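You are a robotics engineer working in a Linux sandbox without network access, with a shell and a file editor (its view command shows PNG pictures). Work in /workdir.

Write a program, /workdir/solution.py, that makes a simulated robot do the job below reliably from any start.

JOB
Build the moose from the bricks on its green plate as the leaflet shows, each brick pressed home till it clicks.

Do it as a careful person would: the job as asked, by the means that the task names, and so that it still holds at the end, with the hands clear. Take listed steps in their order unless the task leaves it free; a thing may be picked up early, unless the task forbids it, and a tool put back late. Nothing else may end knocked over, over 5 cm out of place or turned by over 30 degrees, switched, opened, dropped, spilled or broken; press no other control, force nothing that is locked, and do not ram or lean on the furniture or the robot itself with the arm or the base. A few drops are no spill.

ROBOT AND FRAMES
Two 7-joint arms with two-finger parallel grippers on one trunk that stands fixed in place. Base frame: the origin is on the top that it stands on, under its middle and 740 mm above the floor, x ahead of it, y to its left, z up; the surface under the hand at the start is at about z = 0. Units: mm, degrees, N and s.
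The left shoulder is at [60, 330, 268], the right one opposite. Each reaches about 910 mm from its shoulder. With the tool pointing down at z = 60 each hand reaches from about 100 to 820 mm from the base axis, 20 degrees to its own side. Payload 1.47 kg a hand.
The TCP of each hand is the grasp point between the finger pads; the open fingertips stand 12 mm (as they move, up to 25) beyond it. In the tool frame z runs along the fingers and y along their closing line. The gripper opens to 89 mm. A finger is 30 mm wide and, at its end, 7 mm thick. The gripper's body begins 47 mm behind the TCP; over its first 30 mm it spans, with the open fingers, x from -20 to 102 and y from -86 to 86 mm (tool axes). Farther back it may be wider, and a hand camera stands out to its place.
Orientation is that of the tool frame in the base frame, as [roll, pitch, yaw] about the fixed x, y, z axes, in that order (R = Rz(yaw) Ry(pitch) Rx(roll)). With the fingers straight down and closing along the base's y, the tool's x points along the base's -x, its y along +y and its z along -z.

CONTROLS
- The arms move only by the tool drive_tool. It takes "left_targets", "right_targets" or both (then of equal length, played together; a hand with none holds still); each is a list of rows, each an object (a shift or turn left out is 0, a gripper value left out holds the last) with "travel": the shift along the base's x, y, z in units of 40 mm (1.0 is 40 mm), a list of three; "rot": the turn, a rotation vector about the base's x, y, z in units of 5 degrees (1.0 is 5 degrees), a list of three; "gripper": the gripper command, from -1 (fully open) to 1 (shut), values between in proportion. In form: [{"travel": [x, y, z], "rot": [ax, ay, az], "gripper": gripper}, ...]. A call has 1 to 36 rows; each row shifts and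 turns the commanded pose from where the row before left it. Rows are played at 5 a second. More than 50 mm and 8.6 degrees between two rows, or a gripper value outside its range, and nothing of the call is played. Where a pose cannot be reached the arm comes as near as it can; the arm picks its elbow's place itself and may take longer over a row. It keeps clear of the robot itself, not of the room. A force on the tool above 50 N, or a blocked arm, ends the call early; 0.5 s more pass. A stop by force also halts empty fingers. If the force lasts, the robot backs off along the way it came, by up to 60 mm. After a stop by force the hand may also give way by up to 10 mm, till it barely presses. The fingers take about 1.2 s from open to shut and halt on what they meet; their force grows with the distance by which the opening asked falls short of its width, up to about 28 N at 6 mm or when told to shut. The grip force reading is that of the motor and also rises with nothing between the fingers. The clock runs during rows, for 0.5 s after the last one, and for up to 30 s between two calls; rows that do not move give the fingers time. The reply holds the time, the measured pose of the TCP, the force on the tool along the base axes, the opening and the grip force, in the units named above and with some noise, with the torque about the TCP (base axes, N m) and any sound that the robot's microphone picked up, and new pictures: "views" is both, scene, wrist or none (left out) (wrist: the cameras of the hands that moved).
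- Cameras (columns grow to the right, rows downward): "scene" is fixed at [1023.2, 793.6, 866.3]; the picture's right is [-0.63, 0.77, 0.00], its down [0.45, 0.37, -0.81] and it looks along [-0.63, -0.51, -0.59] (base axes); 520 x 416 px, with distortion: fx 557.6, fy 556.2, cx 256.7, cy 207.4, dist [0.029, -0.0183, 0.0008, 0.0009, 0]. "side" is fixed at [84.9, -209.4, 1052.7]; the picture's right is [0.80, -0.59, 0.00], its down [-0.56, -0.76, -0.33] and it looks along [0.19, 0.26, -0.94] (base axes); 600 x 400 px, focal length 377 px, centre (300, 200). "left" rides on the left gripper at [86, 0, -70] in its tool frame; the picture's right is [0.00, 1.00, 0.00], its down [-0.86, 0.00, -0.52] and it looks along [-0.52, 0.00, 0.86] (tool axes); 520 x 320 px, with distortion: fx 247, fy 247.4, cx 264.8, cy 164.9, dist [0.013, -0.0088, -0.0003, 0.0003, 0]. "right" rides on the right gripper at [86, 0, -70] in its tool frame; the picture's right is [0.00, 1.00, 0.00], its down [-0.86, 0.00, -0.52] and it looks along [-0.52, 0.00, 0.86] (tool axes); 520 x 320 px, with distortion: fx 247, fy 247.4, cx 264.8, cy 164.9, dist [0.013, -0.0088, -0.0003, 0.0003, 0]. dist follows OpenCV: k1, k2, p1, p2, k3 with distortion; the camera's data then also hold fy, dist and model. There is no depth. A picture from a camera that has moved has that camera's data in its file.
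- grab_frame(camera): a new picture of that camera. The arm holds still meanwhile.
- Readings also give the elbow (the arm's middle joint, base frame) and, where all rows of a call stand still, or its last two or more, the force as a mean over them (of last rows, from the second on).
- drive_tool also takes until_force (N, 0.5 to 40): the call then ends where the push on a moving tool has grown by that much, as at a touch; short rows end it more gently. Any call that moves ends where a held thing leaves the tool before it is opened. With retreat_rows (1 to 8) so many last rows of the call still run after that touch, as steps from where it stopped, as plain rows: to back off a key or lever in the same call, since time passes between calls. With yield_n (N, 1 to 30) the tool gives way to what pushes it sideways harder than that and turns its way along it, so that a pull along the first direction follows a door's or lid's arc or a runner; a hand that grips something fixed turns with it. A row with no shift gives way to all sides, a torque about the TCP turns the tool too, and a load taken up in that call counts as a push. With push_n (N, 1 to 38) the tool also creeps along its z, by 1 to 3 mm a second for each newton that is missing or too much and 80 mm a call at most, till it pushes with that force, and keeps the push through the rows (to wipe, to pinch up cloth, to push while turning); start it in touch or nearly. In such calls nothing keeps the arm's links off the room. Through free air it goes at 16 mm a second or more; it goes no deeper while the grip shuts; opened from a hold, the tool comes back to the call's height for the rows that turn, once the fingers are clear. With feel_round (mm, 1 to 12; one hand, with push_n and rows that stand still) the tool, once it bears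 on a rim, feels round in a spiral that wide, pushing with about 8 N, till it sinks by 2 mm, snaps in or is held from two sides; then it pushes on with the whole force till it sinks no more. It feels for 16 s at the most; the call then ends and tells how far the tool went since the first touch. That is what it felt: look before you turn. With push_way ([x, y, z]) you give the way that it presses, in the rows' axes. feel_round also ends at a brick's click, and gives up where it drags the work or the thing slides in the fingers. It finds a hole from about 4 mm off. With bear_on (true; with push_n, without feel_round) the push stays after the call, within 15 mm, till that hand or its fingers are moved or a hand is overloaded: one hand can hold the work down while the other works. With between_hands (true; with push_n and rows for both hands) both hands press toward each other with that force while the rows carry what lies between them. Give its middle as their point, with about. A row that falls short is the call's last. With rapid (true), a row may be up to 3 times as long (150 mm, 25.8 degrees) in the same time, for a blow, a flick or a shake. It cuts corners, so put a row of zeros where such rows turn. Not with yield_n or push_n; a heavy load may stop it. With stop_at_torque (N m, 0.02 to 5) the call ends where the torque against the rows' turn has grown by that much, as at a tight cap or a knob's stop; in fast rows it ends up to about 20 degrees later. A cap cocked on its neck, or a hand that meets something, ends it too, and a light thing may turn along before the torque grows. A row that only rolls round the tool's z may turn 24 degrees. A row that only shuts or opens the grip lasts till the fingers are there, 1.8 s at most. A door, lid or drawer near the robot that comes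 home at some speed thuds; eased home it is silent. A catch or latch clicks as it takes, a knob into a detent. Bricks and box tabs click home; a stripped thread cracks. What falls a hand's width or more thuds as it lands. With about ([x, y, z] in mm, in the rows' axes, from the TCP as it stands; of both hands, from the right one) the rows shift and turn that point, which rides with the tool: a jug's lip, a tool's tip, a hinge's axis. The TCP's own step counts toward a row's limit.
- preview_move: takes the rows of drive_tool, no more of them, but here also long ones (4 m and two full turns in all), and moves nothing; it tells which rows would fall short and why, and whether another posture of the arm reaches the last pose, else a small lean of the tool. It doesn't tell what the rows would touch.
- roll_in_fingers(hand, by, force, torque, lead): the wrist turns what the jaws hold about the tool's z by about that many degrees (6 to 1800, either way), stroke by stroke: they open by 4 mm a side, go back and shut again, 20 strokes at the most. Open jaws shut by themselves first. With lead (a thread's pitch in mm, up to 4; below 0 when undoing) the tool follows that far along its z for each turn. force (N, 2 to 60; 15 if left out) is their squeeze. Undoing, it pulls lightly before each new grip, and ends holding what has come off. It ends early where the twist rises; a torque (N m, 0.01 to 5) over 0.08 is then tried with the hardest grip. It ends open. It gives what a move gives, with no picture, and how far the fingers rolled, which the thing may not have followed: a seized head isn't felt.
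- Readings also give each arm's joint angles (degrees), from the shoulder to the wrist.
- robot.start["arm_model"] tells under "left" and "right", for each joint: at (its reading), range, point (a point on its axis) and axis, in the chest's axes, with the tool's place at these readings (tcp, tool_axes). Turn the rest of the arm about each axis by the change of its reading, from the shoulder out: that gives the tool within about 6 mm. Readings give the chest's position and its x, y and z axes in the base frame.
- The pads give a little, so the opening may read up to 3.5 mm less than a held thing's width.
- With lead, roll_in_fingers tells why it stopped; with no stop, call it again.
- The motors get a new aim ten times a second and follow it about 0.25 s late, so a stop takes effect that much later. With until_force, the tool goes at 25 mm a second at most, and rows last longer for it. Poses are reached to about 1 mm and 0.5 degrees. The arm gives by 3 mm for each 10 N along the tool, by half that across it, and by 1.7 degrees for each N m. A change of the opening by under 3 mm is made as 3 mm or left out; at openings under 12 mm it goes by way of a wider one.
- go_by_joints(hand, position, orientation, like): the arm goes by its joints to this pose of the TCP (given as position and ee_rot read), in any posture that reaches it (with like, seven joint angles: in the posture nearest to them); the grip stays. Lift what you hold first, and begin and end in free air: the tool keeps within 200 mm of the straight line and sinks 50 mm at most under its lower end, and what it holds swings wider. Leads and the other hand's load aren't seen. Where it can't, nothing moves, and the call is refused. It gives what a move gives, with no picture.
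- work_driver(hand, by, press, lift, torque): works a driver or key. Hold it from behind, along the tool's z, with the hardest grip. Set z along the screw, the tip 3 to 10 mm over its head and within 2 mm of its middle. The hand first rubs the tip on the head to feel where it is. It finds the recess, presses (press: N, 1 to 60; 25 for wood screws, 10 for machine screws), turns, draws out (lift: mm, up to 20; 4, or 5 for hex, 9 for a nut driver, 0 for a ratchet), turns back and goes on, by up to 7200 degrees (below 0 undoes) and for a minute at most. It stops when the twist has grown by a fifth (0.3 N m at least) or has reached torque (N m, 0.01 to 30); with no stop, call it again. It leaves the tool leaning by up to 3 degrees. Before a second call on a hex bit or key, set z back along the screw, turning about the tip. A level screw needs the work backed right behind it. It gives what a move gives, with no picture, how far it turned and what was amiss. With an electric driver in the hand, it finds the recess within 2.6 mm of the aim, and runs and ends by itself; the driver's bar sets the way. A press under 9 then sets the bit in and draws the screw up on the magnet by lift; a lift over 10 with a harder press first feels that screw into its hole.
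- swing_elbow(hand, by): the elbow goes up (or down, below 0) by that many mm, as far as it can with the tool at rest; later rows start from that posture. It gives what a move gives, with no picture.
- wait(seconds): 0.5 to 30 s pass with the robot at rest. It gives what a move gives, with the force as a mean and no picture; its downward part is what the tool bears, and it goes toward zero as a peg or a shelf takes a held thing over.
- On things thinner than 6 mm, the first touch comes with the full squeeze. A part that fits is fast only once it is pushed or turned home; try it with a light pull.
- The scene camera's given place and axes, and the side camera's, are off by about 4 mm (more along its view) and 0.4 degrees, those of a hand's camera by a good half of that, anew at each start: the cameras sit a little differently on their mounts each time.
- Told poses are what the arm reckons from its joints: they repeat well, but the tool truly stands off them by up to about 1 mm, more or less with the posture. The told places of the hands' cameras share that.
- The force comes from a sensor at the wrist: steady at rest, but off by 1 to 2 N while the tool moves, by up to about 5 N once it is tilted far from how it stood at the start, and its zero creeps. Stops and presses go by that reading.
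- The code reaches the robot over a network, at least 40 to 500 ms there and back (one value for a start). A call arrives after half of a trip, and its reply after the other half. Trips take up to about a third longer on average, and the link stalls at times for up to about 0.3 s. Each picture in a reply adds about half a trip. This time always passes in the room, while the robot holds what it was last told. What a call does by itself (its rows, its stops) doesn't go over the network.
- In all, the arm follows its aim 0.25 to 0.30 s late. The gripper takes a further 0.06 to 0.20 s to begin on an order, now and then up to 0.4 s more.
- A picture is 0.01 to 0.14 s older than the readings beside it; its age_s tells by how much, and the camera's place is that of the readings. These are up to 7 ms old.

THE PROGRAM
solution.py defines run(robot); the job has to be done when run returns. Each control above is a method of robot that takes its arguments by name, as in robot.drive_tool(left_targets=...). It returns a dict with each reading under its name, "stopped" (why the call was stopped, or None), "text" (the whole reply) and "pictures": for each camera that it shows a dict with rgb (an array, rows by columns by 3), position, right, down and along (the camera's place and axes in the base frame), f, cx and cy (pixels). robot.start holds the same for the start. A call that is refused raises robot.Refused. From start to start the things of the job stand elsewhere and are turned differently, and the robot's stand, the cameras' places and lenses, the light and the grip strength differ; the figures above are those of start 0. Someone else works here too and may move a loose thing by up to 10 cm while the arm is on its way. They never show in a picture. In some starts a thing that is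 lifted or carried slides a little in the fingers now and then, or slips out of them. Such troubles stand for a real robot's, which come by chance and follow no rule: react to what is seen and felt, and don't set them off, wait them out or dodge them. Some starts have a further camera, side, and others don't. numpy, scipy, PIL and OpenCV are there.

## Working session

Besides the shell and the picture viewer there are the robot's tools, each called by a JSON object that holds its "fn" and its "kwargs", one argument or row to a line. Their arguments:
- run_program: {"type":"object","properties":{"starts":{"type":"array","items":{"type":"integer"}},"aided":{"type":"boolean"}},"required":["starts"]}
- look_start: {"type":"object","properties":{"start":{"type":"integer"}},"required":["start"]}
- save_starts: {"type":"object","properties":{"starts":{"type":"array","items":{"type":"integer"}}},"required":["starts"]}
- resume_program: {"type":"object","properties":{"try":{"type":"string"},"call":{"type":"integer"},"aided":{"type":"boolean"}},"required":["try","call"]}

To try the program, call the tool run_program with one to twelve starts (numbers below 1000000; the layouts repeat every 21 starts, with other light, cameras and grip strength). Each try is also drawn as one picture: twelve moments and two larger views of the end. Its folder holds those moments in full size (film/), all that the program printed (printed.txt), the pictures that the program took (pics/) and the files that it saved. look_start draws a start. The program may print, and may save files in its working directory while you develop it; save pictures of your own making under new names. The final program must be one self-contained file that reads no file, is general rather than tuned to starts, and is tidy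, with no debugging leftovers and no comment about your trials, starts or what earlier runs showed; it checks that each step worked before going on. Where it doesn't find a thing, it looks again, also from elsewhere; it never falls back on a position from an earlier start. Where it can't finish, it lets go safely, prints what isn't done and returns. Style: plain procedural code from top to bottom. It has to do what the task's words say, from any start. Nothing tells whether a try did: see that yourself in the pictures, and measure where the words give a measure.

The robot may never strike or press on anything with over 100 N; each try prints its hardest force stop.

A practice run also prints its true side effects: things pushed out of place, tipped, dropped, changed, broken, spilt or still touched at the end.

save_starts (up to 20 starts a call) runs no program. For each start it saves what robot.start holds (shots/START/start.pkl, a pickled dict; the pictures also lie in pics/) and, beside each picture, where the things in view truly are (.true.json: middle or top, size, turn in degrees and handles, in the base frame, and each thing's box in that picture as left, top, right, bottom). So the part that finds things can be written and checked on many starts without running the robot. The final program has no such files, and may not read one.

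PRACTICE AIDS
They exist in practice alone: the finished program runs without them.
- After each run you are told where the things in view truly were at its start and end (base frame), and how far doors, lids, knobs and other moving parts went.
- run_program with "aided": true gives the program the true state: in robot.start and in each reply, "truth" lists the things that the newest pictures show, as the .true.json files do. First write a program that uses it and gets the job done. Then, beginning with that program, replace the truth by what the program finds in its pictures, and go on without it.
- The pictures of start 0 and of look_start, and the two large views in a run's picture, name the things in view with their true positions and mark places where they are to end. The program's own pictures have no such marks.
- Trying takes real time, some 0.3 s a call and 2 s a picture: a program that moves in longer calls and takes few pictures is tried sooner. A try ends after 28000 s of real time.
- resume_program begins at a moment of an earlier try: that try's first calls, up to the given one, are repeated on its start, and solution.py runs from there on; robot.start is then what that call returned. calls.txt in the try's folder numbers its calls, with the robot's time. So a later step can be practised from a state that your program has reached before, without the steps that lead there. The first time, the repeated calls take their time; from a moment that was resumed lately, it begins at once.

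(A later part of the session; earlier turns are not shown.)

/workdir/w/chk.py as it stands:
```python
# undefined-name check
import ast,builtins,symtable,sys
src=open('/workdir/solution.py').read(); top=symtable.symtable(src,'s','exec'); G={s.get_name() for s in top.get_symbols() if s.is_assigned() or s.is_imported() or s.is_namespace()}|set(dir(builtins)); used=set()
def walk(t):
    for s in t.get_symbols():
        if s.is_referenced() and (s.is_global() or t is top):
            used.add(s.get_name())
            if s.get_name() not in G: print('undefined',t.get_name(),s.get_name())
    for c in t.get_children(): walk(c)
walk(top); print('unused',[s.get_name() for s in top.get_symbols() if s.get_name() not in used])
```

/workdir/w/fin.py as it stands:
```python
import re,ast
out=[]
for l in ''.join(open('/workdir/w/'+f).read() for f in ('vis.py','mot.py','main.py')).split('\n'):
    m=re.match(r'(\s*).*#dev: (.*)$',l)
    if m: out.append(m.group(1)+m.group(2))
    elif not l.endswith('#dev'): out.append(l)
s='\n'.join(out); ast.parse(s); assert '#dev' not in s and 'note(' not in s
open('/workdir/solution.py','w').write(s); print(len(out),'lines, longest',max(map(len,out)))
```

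{"fn": "run_program", "kwargs": {
  "starts": [112,114,116,120,117,118,119,121,122,123,124,125],
  "aided": true
}}

```text
start 112: the program ran to its end; ended at 1132 s after 731 calls; force stops 0; side effects: none; picture: runs/027_start112/film.png
truly, at the start (base frame, mm): green base plate middle [348.0, 27.0, 14.0], turned 91.0 degrees; grey two-by-two brick middle [253.0, -69.0, 21.0], turned 126.0 degrees; grey two-by-two brick middle [244.0, 5.0, 21.0], turned -22.0 degrees; white two-by-two brick middle [435.0, -153.0, 21.0], turned 49.0 degrees; brown two-by-two brick middle [400.0, 149.0, 21.0], turned -160.0 degrees; brown two-by-two brick middle [50.0, -113.0, 12.0], turned 3.0 degrees; white two-by-two brick middle [427.0, 457.0, 21.0], turned -146.0 degrees; brown two-by-six brick middle [180.0, 396.0, 18.0], turned -55.0 degrees; yellow two-by-two brick middle [76.0, 106.0, 12.0], turned 126.0 degrees; brown two-by-three brick middle [293.0, 390.0, 21.0], turned 178.0 degrees; brown two-by-four brick middle [148.0, -251.0, 12.0], turned -15.0 degrees; brown two-by-two sloped brick middle [441.0, 301.0, 21.0], turned -122.0 degrees; brown two-by-four brick middle [358.0, -201.0, 21.0], turned 93.0 degrees; brown two-by-two brick middle [150.0, 150.0, 12.0], turned -140.0 degrees; black two-by-three sloped brick middle [382.0, -305.0, 21.0], turned -119.0 degrees; beige two-by-six building plate middle [150.0, -75.0, 5.0], turned -108.0 degrees
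truly, at the end (base frame, mm): green base plate middle [343.0, 30.0, 14.0], turned 92.0 degrees; grey two-by-two brick middle [358.0, 46.0, 27.0], turned 92.0 degrees; grey two-by-two brick middle [361.0, -18.0, 27.0], turned 2.0 degrees; white two-by-two brick middle [308.0, 92.0, 46.0], turned 92.0 degrees; brown two-by-two brick middle [361.0, -18.0, 46.0], turned -178.0 degrees; brown two-by-two brick middle [358.0, 46.0, 123.0], turned 92.0 degrees; white two-by-two brick middle [308.0, 92.0, 27.0], turned -178.0 degrees; brown two-by-six brick middle [359.0, 14.0, 66.0], turned -88.0 degrees; yellow two-by-two brick middle [308.0, 92.0, 66.0], turned -178.0 degrees; brown two-by-three brick middle [360.0, -10.0, 85.0], turned 92.0 degrees; brown two-by-four brick middle [358.0, 62.0, 104.0], turned 92.0 degrees; brown two-by-two sloped brick middle [359.0, 14.0, 104.0], turned -88.0 degrees; brown two-by-four brick middle [358.0, 46.0, 85.0], turned 92.0 degrees; brown two-by-two brick middle [358.0, 46.0, 46.0], turned -88.0 degrees; black two-by-three sloped brick middle [357.0, 86.0, 123.0], turned 92.0 degrees; beige two-by-six building plate middle [358.0, 46.0, 136.0], turned 2.0 degrees
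END built 19 joints 19 clock 1132.2 real 3648 cpu 101 MB 267

start 114: the program ran to its end; ended at 1220 s after 729 calls; force stops 0; side effects: none; picture: runs/027_start114/film.png
truly, at the start (base frame, mm): green base plate middle [348.0, -73.0, 14.0], turned 91.0 degrees; grey two-by-two brick middle [217.0, -161.0, 21.0], turned 74.0 degrees; grey two-by-two brick middle [32.0, -221.0, 12.0], turned 118.0 degrees; white two-by-two brick middle [435.0, -205.0, 21.0], turned -23.0 degrees; brown two-by-two brick middle [435.0, 81.0, 21.0], turned 51.0 degrees; brown two-by-two brick middle [213.0, -401.0, 21.0], turned -59.0 degrees; white two-by-two brick middle [460.0, 162.0, 21.0], turned 23.0 degrees; brown two-by-six brick middle [272.0, 376.0, 18.0], turned -30.0 degrees; yellow two-by-two brick middle [135.0, -75.0, 12.0], turned 70.0 degrees; brown two-by-three brick middle [253.0, 8.0, 21.0], turned -106.0 degrees; brown two-by-four brick middle [125.0, -201.0, 12.0], turned -57.0 degrees; brown two-by-two sloped brick middle [451.0, 336.0, 21.0], turned 178.0 degrees; brown two-by-four brick middle [371.0, -472.0, 21.0], turned 84.0 degrees; brown two-by-two brick middle [294.0, 73.0, 21.0], turned 176.0 degrees; black two-by-three sloped brick middle [379.0, -315.0, 21.0], turned 120.0 degrees; beige two-by-six building plate middle [344.0, -390.0, 14.0], turned 2.0 degrees
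truly, at the end (base frame, mm): green base plate middle [339.0, -71.0, 14.0], turned 92.0 degrees; grey two-by-two brick middle [356.0, -118.0, 27.0], turned 92.0 degrees; grey two-by-two brick middle [354.0, -54.0, 27.0], turned -88.0 degrees; white two-by-two brick middle [305.0, -8.0, 46.0], turned -88.0 degrees; brown two-by-two brick middle [354.0, -54.0, 46.0], turned 2.0 degrees; white two-by-two brick middle [305.0, -8.0, 27.0], turned 2.0 degrees; brown two-by-six brick middle [355.0, -86.0, 66.0], turned -88.0 degrees; yellow two-by-two brick middle [305.0, -8.0, 66.0], turned 92.0 degrees; brown two-by-three brick middle [356.0, -110.0, 85.0], turned -88.0 degrees; brown two-by-four brick middle [354.0, -38.0, 104.0], turned -88.0 degrees; brown two-by-two sloped brick middle [355.0, -86.0, 104.0], turned -88.0 degrees; brown two-by-four brick middle [354.0, -54.0, 85.0], turned -88.0 degrees; brown two-by-two brick middle [356.0, -118.0, 46.0], turned -178.0 degrees; black two-by-three sloped brick middle [353.0, -14.0, 123.0], turned 92.0 degrees; beige two-by-six building plate middle [354.0, -54.0, 136.0], turned 2.0 degrees; beige two-by-two sloped brick middle [322.0, -55.0, 149.0], turned 2.0 degrees
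END built 19 joints 19 clock 1219.3 real 3804 cpu 101 MB 267

start 116: the program ran to its end; ended at 1393 s after 928 calls; force stops 0; side effects: none; picture: runs/027_start116/film.png
truly, at the start (base frame, mm): green base plate middle [270.0, 21.0, 14.0], turned -69.0 degrees; grey two-by-two brick middle [61.0, 223.0, 12.0], turned 28.0 degrees; grey two-by-two brick middle [87.0, -153.0, 12.0], turned 61.0 degrees; white two-by-two brick middle [314.0, -232.0, 21.0], turned 150.0 degrees; brown two-by-two brick middle [388.0, -27.0, 21.0], turned -120.0 degrees; brown two-by-two brick middle [198.0, -225.0, 21.0], turned -144.0 degrees; white two-by-two brick middle [345.0, 246.0, 21.0], turned 46.0 degrees; brown two-by-six brick middle [86.0, 33.0, 12.0], turned -89.0 degrees; yellow two-by-two brick middle [22.0, 91.0, 12.0], turned -7.0 degrees; brown two-by-three brick middle [245.0, 420.0, 18.0], turned 150.0 degrees; brown two-by-four brick middle [217.0, -381.0, 21.0], turned 49.0 degrees; brown two-by-two sloped brick middle [311.0, 354.0, 21.0], turned -92.0 degrees; brown two-by-four brick middle [386.0, -246.0, 21.0], turned -176.0 degrees; brown two-by-two brick middle [260.0, 272.0, 21.0], turned -20.0 degrees; black two-by-three sloped brick middle [331.0, -408.0, 21.0], turned 23.0 degrees; beige two-by-six building plate middle [276.0, -303.0, 14.0], turned -164.0 degrees
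truly, at the end (base frame, mm): green base plate middle [266.0, 25.0, 14.0], turned -69.0 degrees; grey two-by-two brick middle [297.0, -15.0, 27.0], turned -69.0 degrees; grey two-by-two brick middle [275.0, 45.0, 27.0], turned 111.0 degrees; white two-by-two brick middle [213.0, 73.0, 46.0], turned -159.0 degrees; brown two-by-two brick middle [297.0, -15.0, 46.0], turned -159.0 degrees; brown two-by-two brick middle [275.0, 45.0, 123.0], turned -159.0 degrees; white two-by-two brick middle [213.0, 73.0, 27.0], turned 21.0 degrees; brown two-by-six brick middle [286.0, 15.0, 66.0], turned -69.0 degrees; yellow two-by-two brick middle [213.0, 73.0, 66.0], turned -69.0 degrees; brown two-by-three brick middle [295.0, -7.0, 85.0], turned 111.0 degrees; brown two-by-four brick middle [269.0, 60.0, 104.0], turned 111.0 degrees; brown two-by-two sloped brick middle [286.0, 15.0, 104.0], turned -69.0 degrees; brown two-by-four brick middle [275.0, 45.0, 85.0], turned -69.0 degrees; brown two-by-two brick middle [275.0, 45.0, 46.0], turned -69.0 degrees; black two-by-three sloped brick middle [260.0, 83.0, 123.0], turned 111.0 degrees; beige two-by-six building plate middle [275.0, 45.0, 136.0], turned -159.0 degrees
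END built 19 joints 19 clock 1393.0 real 4024 cpu 144 MB 267

start 120: the program ran to its end; ended at 998 s after 723 calls; force stops 0; side effects: none; picture: runs/027_start120/film.png
truly, at the start (base frame, mm): green base plate middle [196.0, -115.0, 14.0], turned -173.0 degrees; grey two-by-two brick middle [328.0, 66.0, 21.0], turned 154.0 degrees; grey two-by-two brick middle [271.0, -16.0, 21.0], turned 46.0 degrees; white two-by-two brick middle [457.0, 54.0, 21.0], turned -35.0 degrees; brown two-by-two brick middle [423.0, 123.0, 21.0], turned 40.0 degrees; brown two-by-two brick middle [69.0, -68.0, 12.0], turned -25.0 degrees; white two-by-two brick middle [447.0, 303.0, 21.0], turned 8.0 degrees; brown two-by-six brick middle [233.0, 276.0, 21.0], turned 83.0 degrees; yellow two-by-two brick middle [259.0, 42.0, 21.0], turned 4.0 degrees; brown two-by-three brick middle [26.0, 171.0, 12.0], turned 20.0 degrees; brown two-by-four brick middle [141.0, -20.0, 12.0], turned 7.0 degrees; brown two-by-two sloped brick middle [366.0, 258.0, 21.0], turned -155.0 degrees; brown two-by-four brick middle [424.0, -389.0, 21.0], turned -48.0 degrees; brown two-by-two brick middle [58.0, 82.0, 12.0], turned 133.0 degrees; black two-by-three sloped brick middle [372.0, -296.0, 21.0], turned 10.0 degrees; beige two-by-six building plate middle [214.0, -357.0, 14.0], turned -168.0 degrees
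truly, at the end (base frame, mm): green base plate middle [296.0, -78.0, 14.0], turned -175.0 degrees; grey two-by-two brick middle [313.0, -93.0, 27.0], turned 95.0 degrees; grey two-by-two brick middle [250.0, -99.0, 27.0], turned 5.0 degrees; white two-by-two brick middle [357.0, -40.0, 27.0], turned 5.0 degrees; brown two-by-two brick middle [250.0, -99.0, 46.0], turned 5.0 degrees; brown two-by-two brick middle [313.0, -92.0, 123.0], turned 5.0 degrees; white two-by-two brick middle [357.0, -40.0, 46.0], turned -85.0 degrees; brown two-by-six brick middle [282.0, -95.0, 66.0], turned -175.0 degrees; yellow two-by-two brick middle [357.0, -40.0, 66.0], turned 5.0 degrees; brown two-by-three brick middle [258.0, -98.0, 85.0], turned 5.0 degrees; brown two-by-four brick middle [313.0, -92.0, 85.0], turned 6.0 degrees; brown two-by-two sloped brick middle [282.0, -95.0, 104.0], turned -175.0 degrees; brown two-by-four brick middle [329.0, -91.0, 104.0], turned 5.0 degrees; brown two-by-two brick middle [313.0, -93.0, 46.0], turned 5.0 degrees; black two-by-three sloped brick middle [353.0, -88.0, 123.0], turned 5.0 degrees; beige two-by-six building plate middle [313.0, -92.0, 136.0], turned -85.0 degrees
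END built 19 joints 19 clock 997.8 real 3052 cpu 96 MB 267

start 117: the program ran to its end; ended at 1088 s after 653 calls; force stops 0; side effects: none; picture: runs/027_start117/film.png
truly, at the start (base frame, mm): green base plate middle [348.0, -23.0, 14.0], turned 91.0 degrees; grey two-by-two brick middle [124.0, 197.0, 12.0], turned 73.0 degrees; grey two-by-two brick middle [186.0, -273.0, 17.0], turned -142.0 degrees; white two-by-two brick middle [460.0, -222.0, 21.0], turned -63.0 degrees; brown two-by-two brick middle [389.0, 165.0, 21.0], turned 128.0 degrees; brown two-by-two brick middle [244.0, -35.0, 21.0], turned 34.0 degrees; white two-by-two brick middle [410.0, 320.0, 21.0], turned -179.0 degrees; brown two-by-six brick middle [275.0, 356.0, 21.0], turned 170.0 degrees; yellow two-by-two brick middle [255.0, 24.0, 21.0], turned 99.0 degrees; brown two-by-three brick middle [215.0, 129.0, 21.0], turned -141.0 degrees; brown two-by-four brick middle [215.0, -103.0, 21.0], turned 4.0 degrees; brown two-by-two sloped brick middle [426.0, 418.0, 19.0], turned -148.0 degrees; brown two-by-four brick middle [358.0, -251.0, 21.0], turned 93.0 degrees; brown two-by-two brick middle [189.0, 394.0, 17.0], turned -18.0 degrees; black two-by-three sloped brick middle [407.0, -336.0, 21.0], turned -89.0 degrees; beige two-by-six building plate middle [275.0, -281.0, 14.0], turned -70.0 degrees
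truly, at the end (base frame, mm): green base plate middle [347.0, -28.0, 14.0], turned 92.0 degrees; grey two-by-two brick middle [365.0, -75.0, 27.0], turned 92.0 degrees; grey two-by-two brick middle [362.0, -11.0, 27.0], turned -88.0 degrees; white two-by-two brick middle [313.0, 35.0, 46.0], turned 2.0 degrees; brown two-by-two brick middle [362.0, -11.0, 46.0], turned 92.0 degrees; brown two-by-two brick middle [365.0, -75.0, 46.0], turned 2.0 degrees; white two-by-two brick middle [313.0, 35.0, 27.0], turned 92.0 degrees; brown two-by-six brick middle [364.0, -43.0, 66.0], turned 92.0 degrees; yellow two-by-two brick middle [313.0, 35.0, 66.0], turned 92.0 degrees; brown two-by-three brick middle [364.0, -67.0, 85.0], turned -88.0 degrees; brown two-by-four brick middle [362.0, -11.0, 85.0], turned 92.0 degrees; brown two-by-two sloped brick middle [364.0, -43.0, 104.0], turned -88.0 degrees; brown two-by-four brick middle [362.0, 5.0, 104.0], turned 92.0 degrees; brown two-by-two brick middle [362.0, -11.0, 123.0], turned -88.0 degrees; black two-by-three sloped brick middle [361.0, 29.0, 123.0], turned 92.0 degrees; beige two-by-six building plate middle [362.0, -11.0, 136.0], turned 2.0 degrees
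END built 19 joints 19 clock 1087.7 real 3561 cpu 110 MB 267

start 118: the program ran to its end; ended at 1318 s after 747 calls; force stops 0; side effects: none; picture: runs/027_start118/film.png
truly, at the start (base frame, mm): green base plate middle [348.0, -73.0, 14.0], turned 91.0 degrees; grey two-by-two brick middle [106.0, 53.0, 12.0], turned -55.0 degrees; grey two-by-two brick middle [254.0, -345.0, 21.0], turned -18.0 degrees; white two-by-two brick middle [375.0, -225.0, 21.0], turned 6.0 degrees; brown two-by-two brick middle [406.0, 56.0, 21.0], turned 108.0 degrees; brown two-by-two brick middle [280.0, -417.0, 21.0], turned 159.0 degrees; white two-by-two brick middle [448.0, 175.0, 21.0], turned 98.0 degrees; brown two-by-six brick middle [26.0, 209.0, 12.0], turned 6.0 degrees; yellow two-by-two brick middle [217.0, -136.0, 21.0], turned 90.0 degrees; brown two-by-three brick middle [349.0, 317.0, 21.0], turned -52.0 degrees; brown two-by-four brick middle [76.0, -152.0, 12.0], turned 24.0 degrees; brown two-by-two sloped brick middle [417.0, 324.0, 21.0], turned 57.0 degrees; brown two-by-four brick middle [456.0, -334.0, 21.0], turned 177.0 degrees; brown two-by-two brick middle [157.0, 144.0, 12.0], turned 163.0 degrees; black two-by-three sloped brick middle [423.0, -412.0, 21.0], turned 103.0 degrees; beige two-by-six building plate middle [193.0, -73.0, 13.0], turned 156.0 degrees
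truly, at the end (base frame, mm): green base plate middle [349.0, -75.0, 14.0], turned 91.0 degrees; grey two-by-two brick middle [366.0, -122.0, 27.0], turned -89.0 degrees; grey two-by-two brick middle [365.0, -58.0, 27.0], turned 1.0 degrees; white two-by-two brick middle [316.0, -11.0, 46.0], turned 1.0 degrees; brown two-by-two brick middle [366.0, -122.0, 46.0], turned 91.0 degrees; brown two-by-two brick middle [365.0, -58.0, 46.0], turned -179.0 degrees; white two-by-two brick middle [316.0, -11.0, 27.0], turned 91.0 degrees; brown two-by-six brick middle [365.0, -90.0, 66.0], turned 91.0 degrees; yellow two-by-two brick middle [316.0, -11.0, 66.0], turned 91.0 degrees; brown two-by-three brick middle [366.0, -114.0, 85.0], turned -89.0 degrees; brown two-by-four brick middle [364.0, -42.0, 104.0], turned 91.0 degrees; brown two-by-two sloped brick middle [365.0, -90.0, 104.0], turned -89.0 degrees; brown two-by-four brick middle [365.0, -58.0, 85.0], turned -89.0 degrees; brown two-by-two brick middle [364.0, -58.0, 123.0], turned 91.0 degrees; black two-by-three sloped brick middle [364.0, -18.0, 123.0], turned 91.0 degrees; beige two-by-six building plate middle [364.0, -58.0, 136.0], turned -179.0 degrees
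END built 19 joints 19 clock 1317.4 real 4090 cpu 105 MB 267

start 119: the program ran to its end; ended at 1317 s after 910 calls; force stops 0; side effects: none; picture: runs/027_start119/film.png
truly, at the start (base frame, mm): green base plate middle [348.0, 27.0, 14.0], turned 91.0 degrees; grey two-by-two brick middle [229.0, 160.0, 21.0], turned 156.0 degrees; grey two-by-two brick middle [245.0, 0.0, 21.0], turned 131.0 degrees; white two-by-two brick middle [386.0, -142.0, 21.0], turned -36.0 degrees; brown two-by-two brick middle [451.0, -16.0, 21.0], turned -19.0 degrees; brown two-by-two brick middle [77.0, -42.0, 12.0], turned 38.0 degrees; white two-by-two brick middle [375.0, 293.0, 21.0], turned 43.0 degrees; brown two-by-six brick middle [287.0, 473.0, 19.0], turned 128.0 degrees; yellow two-by-two brick middle [148.0, 204.0, 12.0], turned 88.0 degrees; brown two-by-three brick middle [102.0, 47.0, 12.0], turned -61.0 degrees; brown two-by-four brick middle [188.0, -227.0, 19.0], turned 21.0 degrees; brown two-by-two sloped brick middle [437.0, 455.0, 21.0], turned -90.0 degrees; brown two-by-four brick middle [368.0, -376.0, 21.0], turned 97.0 degrees; brown two-by-two brick middle [193.0, 424.0, 19.0], turned -139.0 degrees; black two-by-three sloped brick middle [432.0, -318.0, 21.0], turned -3.0 degrees; beige two-by-six building plate middle [235.0, -314.0, 14.0], turned 94.0 degrees
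truly, at the end (base frame, mm): green base plate middle [343.0, 26.0, 14.0], turned 90.0 degrees; grey two-by-two brick middle [359.0, 42.0, 27.0], turned 180.0 degrees; grey two-by-two brick middle [359.0, -22.0, 27.0], turned 90.0 degrees; white two-by-two brick middle [311.0, 90.0, 46.0], turned 0.0 degrees; brown two-by-two brick middle [359.0, -22.0, 46.0], turned 0.0 degrees; brown two-by-two brick middle [359.0, 42.0, 46.0], turned 180.0 degrees; white two-by-two brick middle [311.0, 90.0, 27.0], turned 0.0 degrees; brown two-by-six brick middle [359.0, 10.0, 66.0], turned 90.0 degrees; yellow two-by-two brick middle [311.0, 90.0, 66.0], turned 90.0 degrees; brown two-by-three brick middle [359.0, -14.0, 85.0], turned -90.0 degrees; brown two-by-four brick middle [359.0, 58.0, 104.0], turned 90.0 degrees; brown two-by-two sloped brick middle [359.0, 10.0, 104.0], turned -90.0 degrees; brown two-by-four brick middle [359.0, 42.0, 85.0], turned -90.0 degrees; brown two-by-two brick middle [359.0, 42.0, 123.0], turned 180.0 degrees; black two-by-three sloped brick middle [359.0, 82.0, 123.0], turned 90.0 degrees; beige two-by-six building plate middle [359.0, 42.0, 136.0], turned 180.0 degrees
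END built 19 joints 19 clock 1317.2 real 4205 cpu 133 MB 267

start 121: the program ran to its end; ended at 908 s after 682 calls; force stops 0; side effects: none; picture: runs/027_start121/film.png
truly, at the start (base frame, mm): green base plate middle [298.0, -223.0, 14.0], turned 91.0 degrees; grey two-by-two brick middle [181.0, -151.0, 21.0], turned -28.0 degrees; grey two-by-two brick middle [71.0, -115.0, 12.0], turned -126.0 degrees; white two-by-two brick middle [301.0, -407.0, 21.0], turned 68.0 degrees; brown two-by-two brick middle [362.0, -80.0, 21.0], turned -139.0 degrees; brown two-by-two brick middle [93.0, -246.0, 12.0], turned -121.0 degrees; white two-by-two brick middle [368.0, 61.0, 21.0], turned 2.0 degrees; brown two-by-six brick middle [7.0, 148.0, 12.0], turned 38.0 degrees; yellow two-by-two brick middle [129.0, 103.0, 16.0], turned -109.0 degrees; brown two-by-three brick middle [199.0, -86.0, 21.0], turned 123.0 degrees; brown two-by-four brick middle [178.0, -596.0, 21.0], turned 31.0 degrees; brown two-by-two sloped brick middle [346.0, 162.0, 21.0], turned 127.0 degrees; brown two-by-four brick middle [394.0, -553.0, 21.0], turned -178.0 degrees; brown two-by-two brick middle [192.0, -234.0, 21.0], turned -170.0 degrees; black two-by-three sloped brick middle [406.0, -497.0, 21.0], turned -32.0 degrees; beige two-by-six building plate middle [22.0, -453.0, 5.0], turned -65.0 degrees
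truly, at the end (base frame, mm): green base plate middle [292.0, -220.0, 14.0], turned 93.0 degrees; grey two-by-two brick middle [311.0, -267.0, 27.0], turned -87.0 degrees; grey two-by-two brick middle [307.0, -203.0, 27.0], turned -177.0 degrees; white two-by-two brick middle [257.0, -158.0, 46.0], turned 93.0 degrees; brown two-by-two brick middle [311.0, -267.0, 46.0], turned -177.0 degrees; brown two-by-two brick middle [307.0, -203.0, 123.0], turned -87.0 degrees; white two-by-two brick middle [257.0, -158.0, 27.0], turned 3.0 degrees; brown two-by-six brick middle [309.0, -235.0, 66.0], turned 93.0 degrees; yellow two-by-two brick middle [257.0, -158.0, 66.0], turned -177.0 degrees; brown two-by-three brick middle [310.0, -259.0, 85.0], turned 93.0 degrees; brown two-by-four brick middle [307.0, -203.0, 85.0], turned 93.0 degrees; brown two-by-two sloped brick middle [309.0, -235.0, 104.0], turned -87.0 degrees; brown two-by-four brick middle [306.0, -187.0, 104.0], turned -87.0 degrees; brown two-by-two brick middle [307.0, -203.0, 46.0], turned -177.0 degrees; black two-by-three sloped brick middle [305.0, -163.0, 123.0], turned 93.0 degrees; beige two-by-six building plate middle [307.0, -203.0, 136.0], turned 3.0 degrees
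END built 19 joints 19 clock 908.4 real 3014 cpu 91 MB 266

start 122: the program ran to its end; ended at 1061 s after 680 calls; force stops 0; side effects: none; picture: runs/027_start122/film.png
truly, at the start (base frame, mm): green base plate middle [348.0, 127.0, 14.0], turned 91.0 degrees; grey two-by-two brick middle [208.0, 68.0, 21.0], turned -103.0 degrees; grey two-by-two brick middle [240.0, -256.0, 21.0], turned 144.0 degrees; white two-by-two brick middle [446.0, 53.0, 21.0], turned -175.0 degrees; brown two-by-two brick middle [422.0, 264.0, 21.0], turned -27.0 degrees; brown two-by-two brick middle [186.0, -115.0, 17.0], turned 37.0 degrees; white two-by-two brick middle [431.0, 363.0, 21.0], turned -73.0 degrees; brown two-by-six brick middle [85.0, 450.0, 12.0], turned 163.0 degrees; yellow two-by-two brick middle [344.0, 299.0, 21.0], turned 43.0 degrees; brown two-by-three brick middle [100.0, 196.0, 12.0], turned 172.0 degrees; brown two-by-four brick middle [77.0, 95.0, 12.0], turned 62.0 degrees; brown two-by-two sloped brick middle [382.0, 371.0, 21.0], turned -84.0 degrees; brown two-by-four brick middle [456.0, -176.0, 21.0], turned -152.0 degrees; brown two-by-two brick middle [186.0, 387.0, 17.0], turned -119.0 degrees; black two-by-three sloped brick middle [376.0, -177.0, 21.0], turned 107.0 degrees; beige two-by-six building plate middle [271.0, -79.0, 14.0], turned -175.0 degrees
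truly, at the end (base frame, mm): green base plate middle [343.0, 130.0, 14.0], turned 94.0 degrees; grey two-by-two brick middle [362.0, 83.0, 27.0], turned -86.0 degrees; grey two-by-two brick middle [358.0, 147.0, 27.0], turned -176.0 degrees; white two-by-two brick middle [307.0, 191.0, 46.0], turned -176.0 degrees; brown two-by-two brick middle [362.0, 83.0, 46.0], turned -86.0 degrees; brown two-by-two brick middle [358.0, 147.0, 46.0], turned 4.0 degrees; white two-by-two brick middle [307.0, 191.0, 27.0], turned -86.0 degrees; brown two-by-six brick middle [360.0, 115.0, 66.0], turned -86.0 degrees; yellow two-by-two brick middle [307.0, 191.0, 66.0], turned 4.0 degrees; brown two-by-three brick middle [362.0, 91.0, 85.0], turned -86.0 degrees; brown two-by-four brick middle [357.0, 163.0, 104.0], turned 94.0 degrees; brown two-by-two sloped brick middle [360.0, 115.0, 104.0], turned -86.0 degrees; brown two-by-four brick middle [358.0, 147.0, 85.0], turned -86.0 degrees; brown two-by-two brick middle [358.0, 147.0, 123.0], turned -176.0 degrees; black two-by-three sloped brick middle [355.0, 187.0, 123.0], turned 94.0 degrees; beige two-by-six building plate middle [358.0, 147.0, 136.0], turned -176.0 degrees
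END built 19 joints 19 clock 1061.1 real 3377 cpu 107 MB 267

start 123: the program ran to its end; ended at 1235 s after 788 calls; force stops 0; side effects: none; picture: runs/027_start123/film.png
truly, at the start (base frame, mm): green base plate middle [325.0, -49.0, 14.0], turned 110.0 degrees; grey two-by-two brick middle [213.0, 68.0, 21.0], turned 165.0 degrees; grey two-by-two brick middle [60.0, -181.0, 12.0], turned 127.0 degrees; white two-by-two brick middle [447.0, -220.0, 21.0], turned -111.0 degrees; brown two-by-two brick middle [457.0, 26.0, 21.0], turned 30.0 degrees; brown two-by-two brick middle [119.0, -62.0, 12.0], turned 172.0 degrees; white two-by-two brick middle [374.0, 168.0, 21.0], turned -175.0 degrees; brown two-by-six brick middle [80.0, 72.0, 12.0], turned 98.0 degrees; yellow two-by-two brick middle [253.0, 346.0, 21.0], turned -168.0 degrees; brown two-by-three brick middle [227.0, 204.0, 21.0], turned -72.0 degrees; brown two-by-four brick middle [183.0, -5.0, 18.0], turned -166.0 degrees; brown two-by-two sloped brick middle [461.0, 322.0, 21.0], turned -16.0 degrees; brown two-by-four brick middle [457.0, -341.0, 21.0], turned -54.0 degrees; brown two-by-two brick middle [208.0, -102.0, 21.0], turned -7.0 degrees; black two-by-three sloped brick middle [378.0, -355.0, 21.0], turned -177.0 degrees; beige two-by-six building plate middle [208.0, -417.0, 14.0], turned -19.0 degrees
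truly, at the end (base frame, mm): green base plate middle [326.0, -48.0, 14.0], turned 113.0 degrees; grey two-by-two brick middle [335.0, -27.0, 27.0], turned 113.0 degrees; grey two-by-two brick middle [359.0, -86.0, 27.0], turned -157.0 degrees; white two-by-two brick middle [272.0, -1.0, 46.0], turned -67.0 degrees; brown two-by-two brick middle [359.0, -86.0, 46.0], turned 23.0 degrees; brown two-by-two brick middle [335.0, -27.0, 123.0], turned -157.0 degrees; white two-by-two brick middle [272.0, -1.0, 27.0], turned 113.0 degrees; brown two-by-six brick middle [347.0, -56.0, 66.0], turned 113.0 degrees; yellow two-by-two brick middle [272.0, -1.0, 66.0], turned 113.0 degrees; brown two-by-three brick middle [356.0, -79.0, 85.0], turned -67.0 degrees; brown two-by-four brick middle [329.0, -12.0, 104.0], turned 113.0 degrees; brown two-by-two sloped brick middle [347.0, -56.0, 104.0], turned -67.0 degrees; brown two-by-four brick middle [335.0, -27.0, 85.0], turned 113.0 degrees; brown two-by-two brick middle [335.0, -27.0, 46.0], turned 23.0 degrees; black two-by-three sloped brick middle [319.0, 10.0, 123.0], turned 113.0 degrees; beige two-by-six building plate middle [335.0, -27.0, 136.0], turned 22.0 degrees
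END built 19 joints 19 clock 1235.0 real 3825 cpu 130 MB 266

start 124: the program ran to its end; ended at 980 s after 635 calls; force stops 0; side effects: none; picture: runs/027_start124/film.png
truly, at the start (base frame, mm): green base plate middle [321.0, -92.0, 14.0], turned -135.0 degrees; grey two-by-two brick middle [273.0, 45.0, 21.0], turned -21.0 degrees; grey two-by-two brick middle [157.0, -189.0, 12.0], turned -5.0 degrees; white two-by-two brick middle [444.0, 20.0, 21.0], turned 113.0 degrees; brown two-by-two brick middle [390.0, 79.0, 21.0], turned 21.0 degrees; brown two-by-two brick middle [213.0, -226.0, 21.0], turned 155.0 degrees; white two-by-two brick middle [377.0, 211.0, 21.0], turned -169.0 degrees; brown two-by-six brick middle [326.0, 314.0, 21.0], turned 145.0 degrees; yellow two-by-two brick middle [223.0, 109.0, 21.0], turned -97.0 degrees; brown two-by-three brick middle [66.0, 131.0, 12.0], turned 163.0 degrees; brown two-by-four brick middle [109.0, -44.0, 12.0], turned -63.0 degrees; brown two-by-two sloped brick middle [439.0, 254.0, 21.0], turned 35.0 degrees; brown two-by-four brick middle [385.0, -469.0, 21.0], turned -106.0 degrees; brown two-by-two brick middle [108.0, 32.0, 12.0], turned -78.0 degrees; black two-by-three sloped brick middle [406.0, -323.0, 21.0], turned 144.0 degrees; beige two-by-six building plate middle [302.0, -336.0, 14.0], turned -98.0 degrees
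truly, at the end (base frame, mm): green base plate middle [316.0, -94.0, 14.0], turned -137.0 degrees; grey two-by-two brick middle [340.0, -50.0, 27.0], turned -47.0 degrees; grey two-by-two brick middle [293.0, -94.0, 27.0], turned 43.0 degrees; white two-by-two brick middle [292.0, -161.0, 27.0], turned 133.0 degrees; brown two-by-two brick middle [340.0, -50.0, 46.0], turned 43.0 degrees; brown two-by-two brick middle [294.0, -94.0, 123.0], turned 133.0 degrees; white two-by-two brick middle [292.0, -161.0, 46.0], turned 133.0 degrees; brown two-by-six brick middle [317.0, -72.0, 66.0], turned 43.0 degrees; yellow two-by-two brick middle [292.0, -161.0, 66.0], turned -137.0 degrees; brown two-by-three brick middle [334.0, -55.0, 85.0], turned 43.0 degrees; brown two-by-four brick middle [294.0, -94.0, 85.0], turned 43.0 degrees; brown two-by-two sloped brick middle [317.0, -72.0, 104.0], turned 43.0 degrees; brown two-by-four brick middle [282.0, -105.0, 104.0], turned 43.0 degrees; brown two-by-two brick middle [294.0, -94.0, 46.0], turned -47.0 degrees; black two-by-three sloped brick middle [265.0, -122.0, 123.0], turned -137.0 degrees; beige two-by-six building plate middle [294.0, -94.0, 136.0], turned -47.0 degrees
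END built 19 joints 19 clock 979.7 real 3067 cpu 94 MB 267

start 125: the program ran to its end; ended at 1082 s after 699 calls; force stops 0; side effects: none; picture: runs/027_start125/film.png
truly, at the start (base frame, mm): green base plate middle [299.0, 37.0, 14.0], turned -176.0 degrees; grey two-by-two brick middle [269.0, 131.0, 21.0], turned -176.0 degrees; grey two-by-two brick middle [273.0, -388.0, 21.0], turned -110.0 degrees; white two-by-two brick middle [395.0, -125.0, 21.0], turned -27.0 degrees; brown two-by-two brick middle [418.0, 169.0, 21.0], turned -130.0 degrees; brown two-by-two brick middle [291.0, -55.0, 21.0], turned -99.0 degrees; white two-by-two brick middle [455.0, 303.0, 21.0], turned 103.0 degrees; brown two-by-six brick middle [234.0, 422.0, 21.0], turned 90.0 degrees; yellow two-by-two brick middle [194.0, 212.0, 19.0], turned -122.0 degrees; brown two-by-three brick middle [355.0, 267.0, 21.0], turned 36.0 degrees; brown two-by-four brick middle [237.0, -88.0, 21.0], turned 81.0 degrees; brown two-by-two sloped brick middle [418.0, 447.0, 17.0], turned -1.0 degrees; brown two-by-four brick middle [358.0, -397.0, 21.0], turned 50.0 degrees; brown two-by-two brick middle [340.0, 452.0, 17.0], turned -40.0 degrees; black two-by-three sloped brick middle [448.0, -337.0, 21.0], turned 50.0 degrees; beige two-by-six building plate middle [98.0, -87.0, 5.0], turned 70.0 degrees
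truly, at the end (base frame, mm): green base plate middle [298.0, 31.0, 14.0], turned -176.0 degrees; grey two-by-two brick middle [344.0, 51.0, 27.0], turned -176.0 degrees; grey two-by-two brick middle [281.0, 46.0, 27.0], turned -85.0 degrees; white two-by-two brick middle [237.0, -6.0, 27.0], turned 5.0 degrees; brown two-by-two brick middle [281.0, 46.0, 46.0], turned -175.0 degrees; brown two-by-two brick middle [344.0, 51.0, 46.0], turned -86.0 degrees; white two-by-two brick middle [237.0, -5.0, 46.0], turned 5.0 degrees; brown two-by-six brick middle [313.0, 49.0, 66.0], turned 5.0 degrees; yellow two-by-two brick middle [237.0, -5.0, 66.0], turned -175.0 degrees; brown two-by-three brick middle [336.0, 50.0, 85.0], turned 5.0 degrees; brown two-by-four brick middle [281.0, 46.0, 85.0], turned -176.0 degrees; brown two-by-two sloped brick middle [313.0, 49.0, 104.0], turned 4.0 degrees; brown two-by-four brick middle [265.0, 45.0, 104.0], turned 4.0 degrees; brown two-by-two brick middle [281.0, 46.0, 123.0], turned 4.0 degrees; black two-by-three sloped brick middle [241.0, 43.0, 123.0], turned -176.0 degrees; beige two-by-six building plate middle [281.0, 46.0, 136.0], turned 94.0 degrees
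END built 19 joints 19 clock 1081.8 real 3543 cpu 122 MB 267
```

```bash
cd /workdir/w; python3 fin.py; python3 chk.py; wc ../solution.py; grep -n "open(\|pickle\|#dev\|truth\|print(" ../solution.py | head -40
```

```text
1956 lines, longest 150
unused ['run']
 1955 12624 96140 ../solution.py
202:def footprint(shape, frame, points):
568:    gap, side = footprint(shape, frame, around), off_mat(mat, around)
649:        return (footprint(SHAPES[other['shape']], other['pose'], apply(one['pose'], spots)) < -2).any()
660:        left = busy * np.all([footprint(SHAPES[thing['shape']], thing['pose'], cells) > 15 for thing in known + clear], 0)
1376:    free = np.minimum(footprint(SHAPES['plate'], SCENE['plate'], cells) - 50, -off_mat(SCENE['mat'], cells))
1379:            free = np.minimum(free, footprint(SHAPES[other['shape']], other['pose'], cells))
1594:    return studs[(np.abs(studs[:, 2] - seat(piece)[2, 3]) < 1) & (footprint(SHAPES[piece[1]], seat(piece), studs) < 0)]
1817:        free = footprint(shape, site, points).min()
1942:        print('Not done: the green plate was not found, so nothing is built.')
1953:        print('Not done: the %s %s piece is not on the model.' % piece[:2])
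1955:        print('Not done: %d of the pieces on the model did not click.' % (len(SCENE['built']) - NOW['joints']))
```

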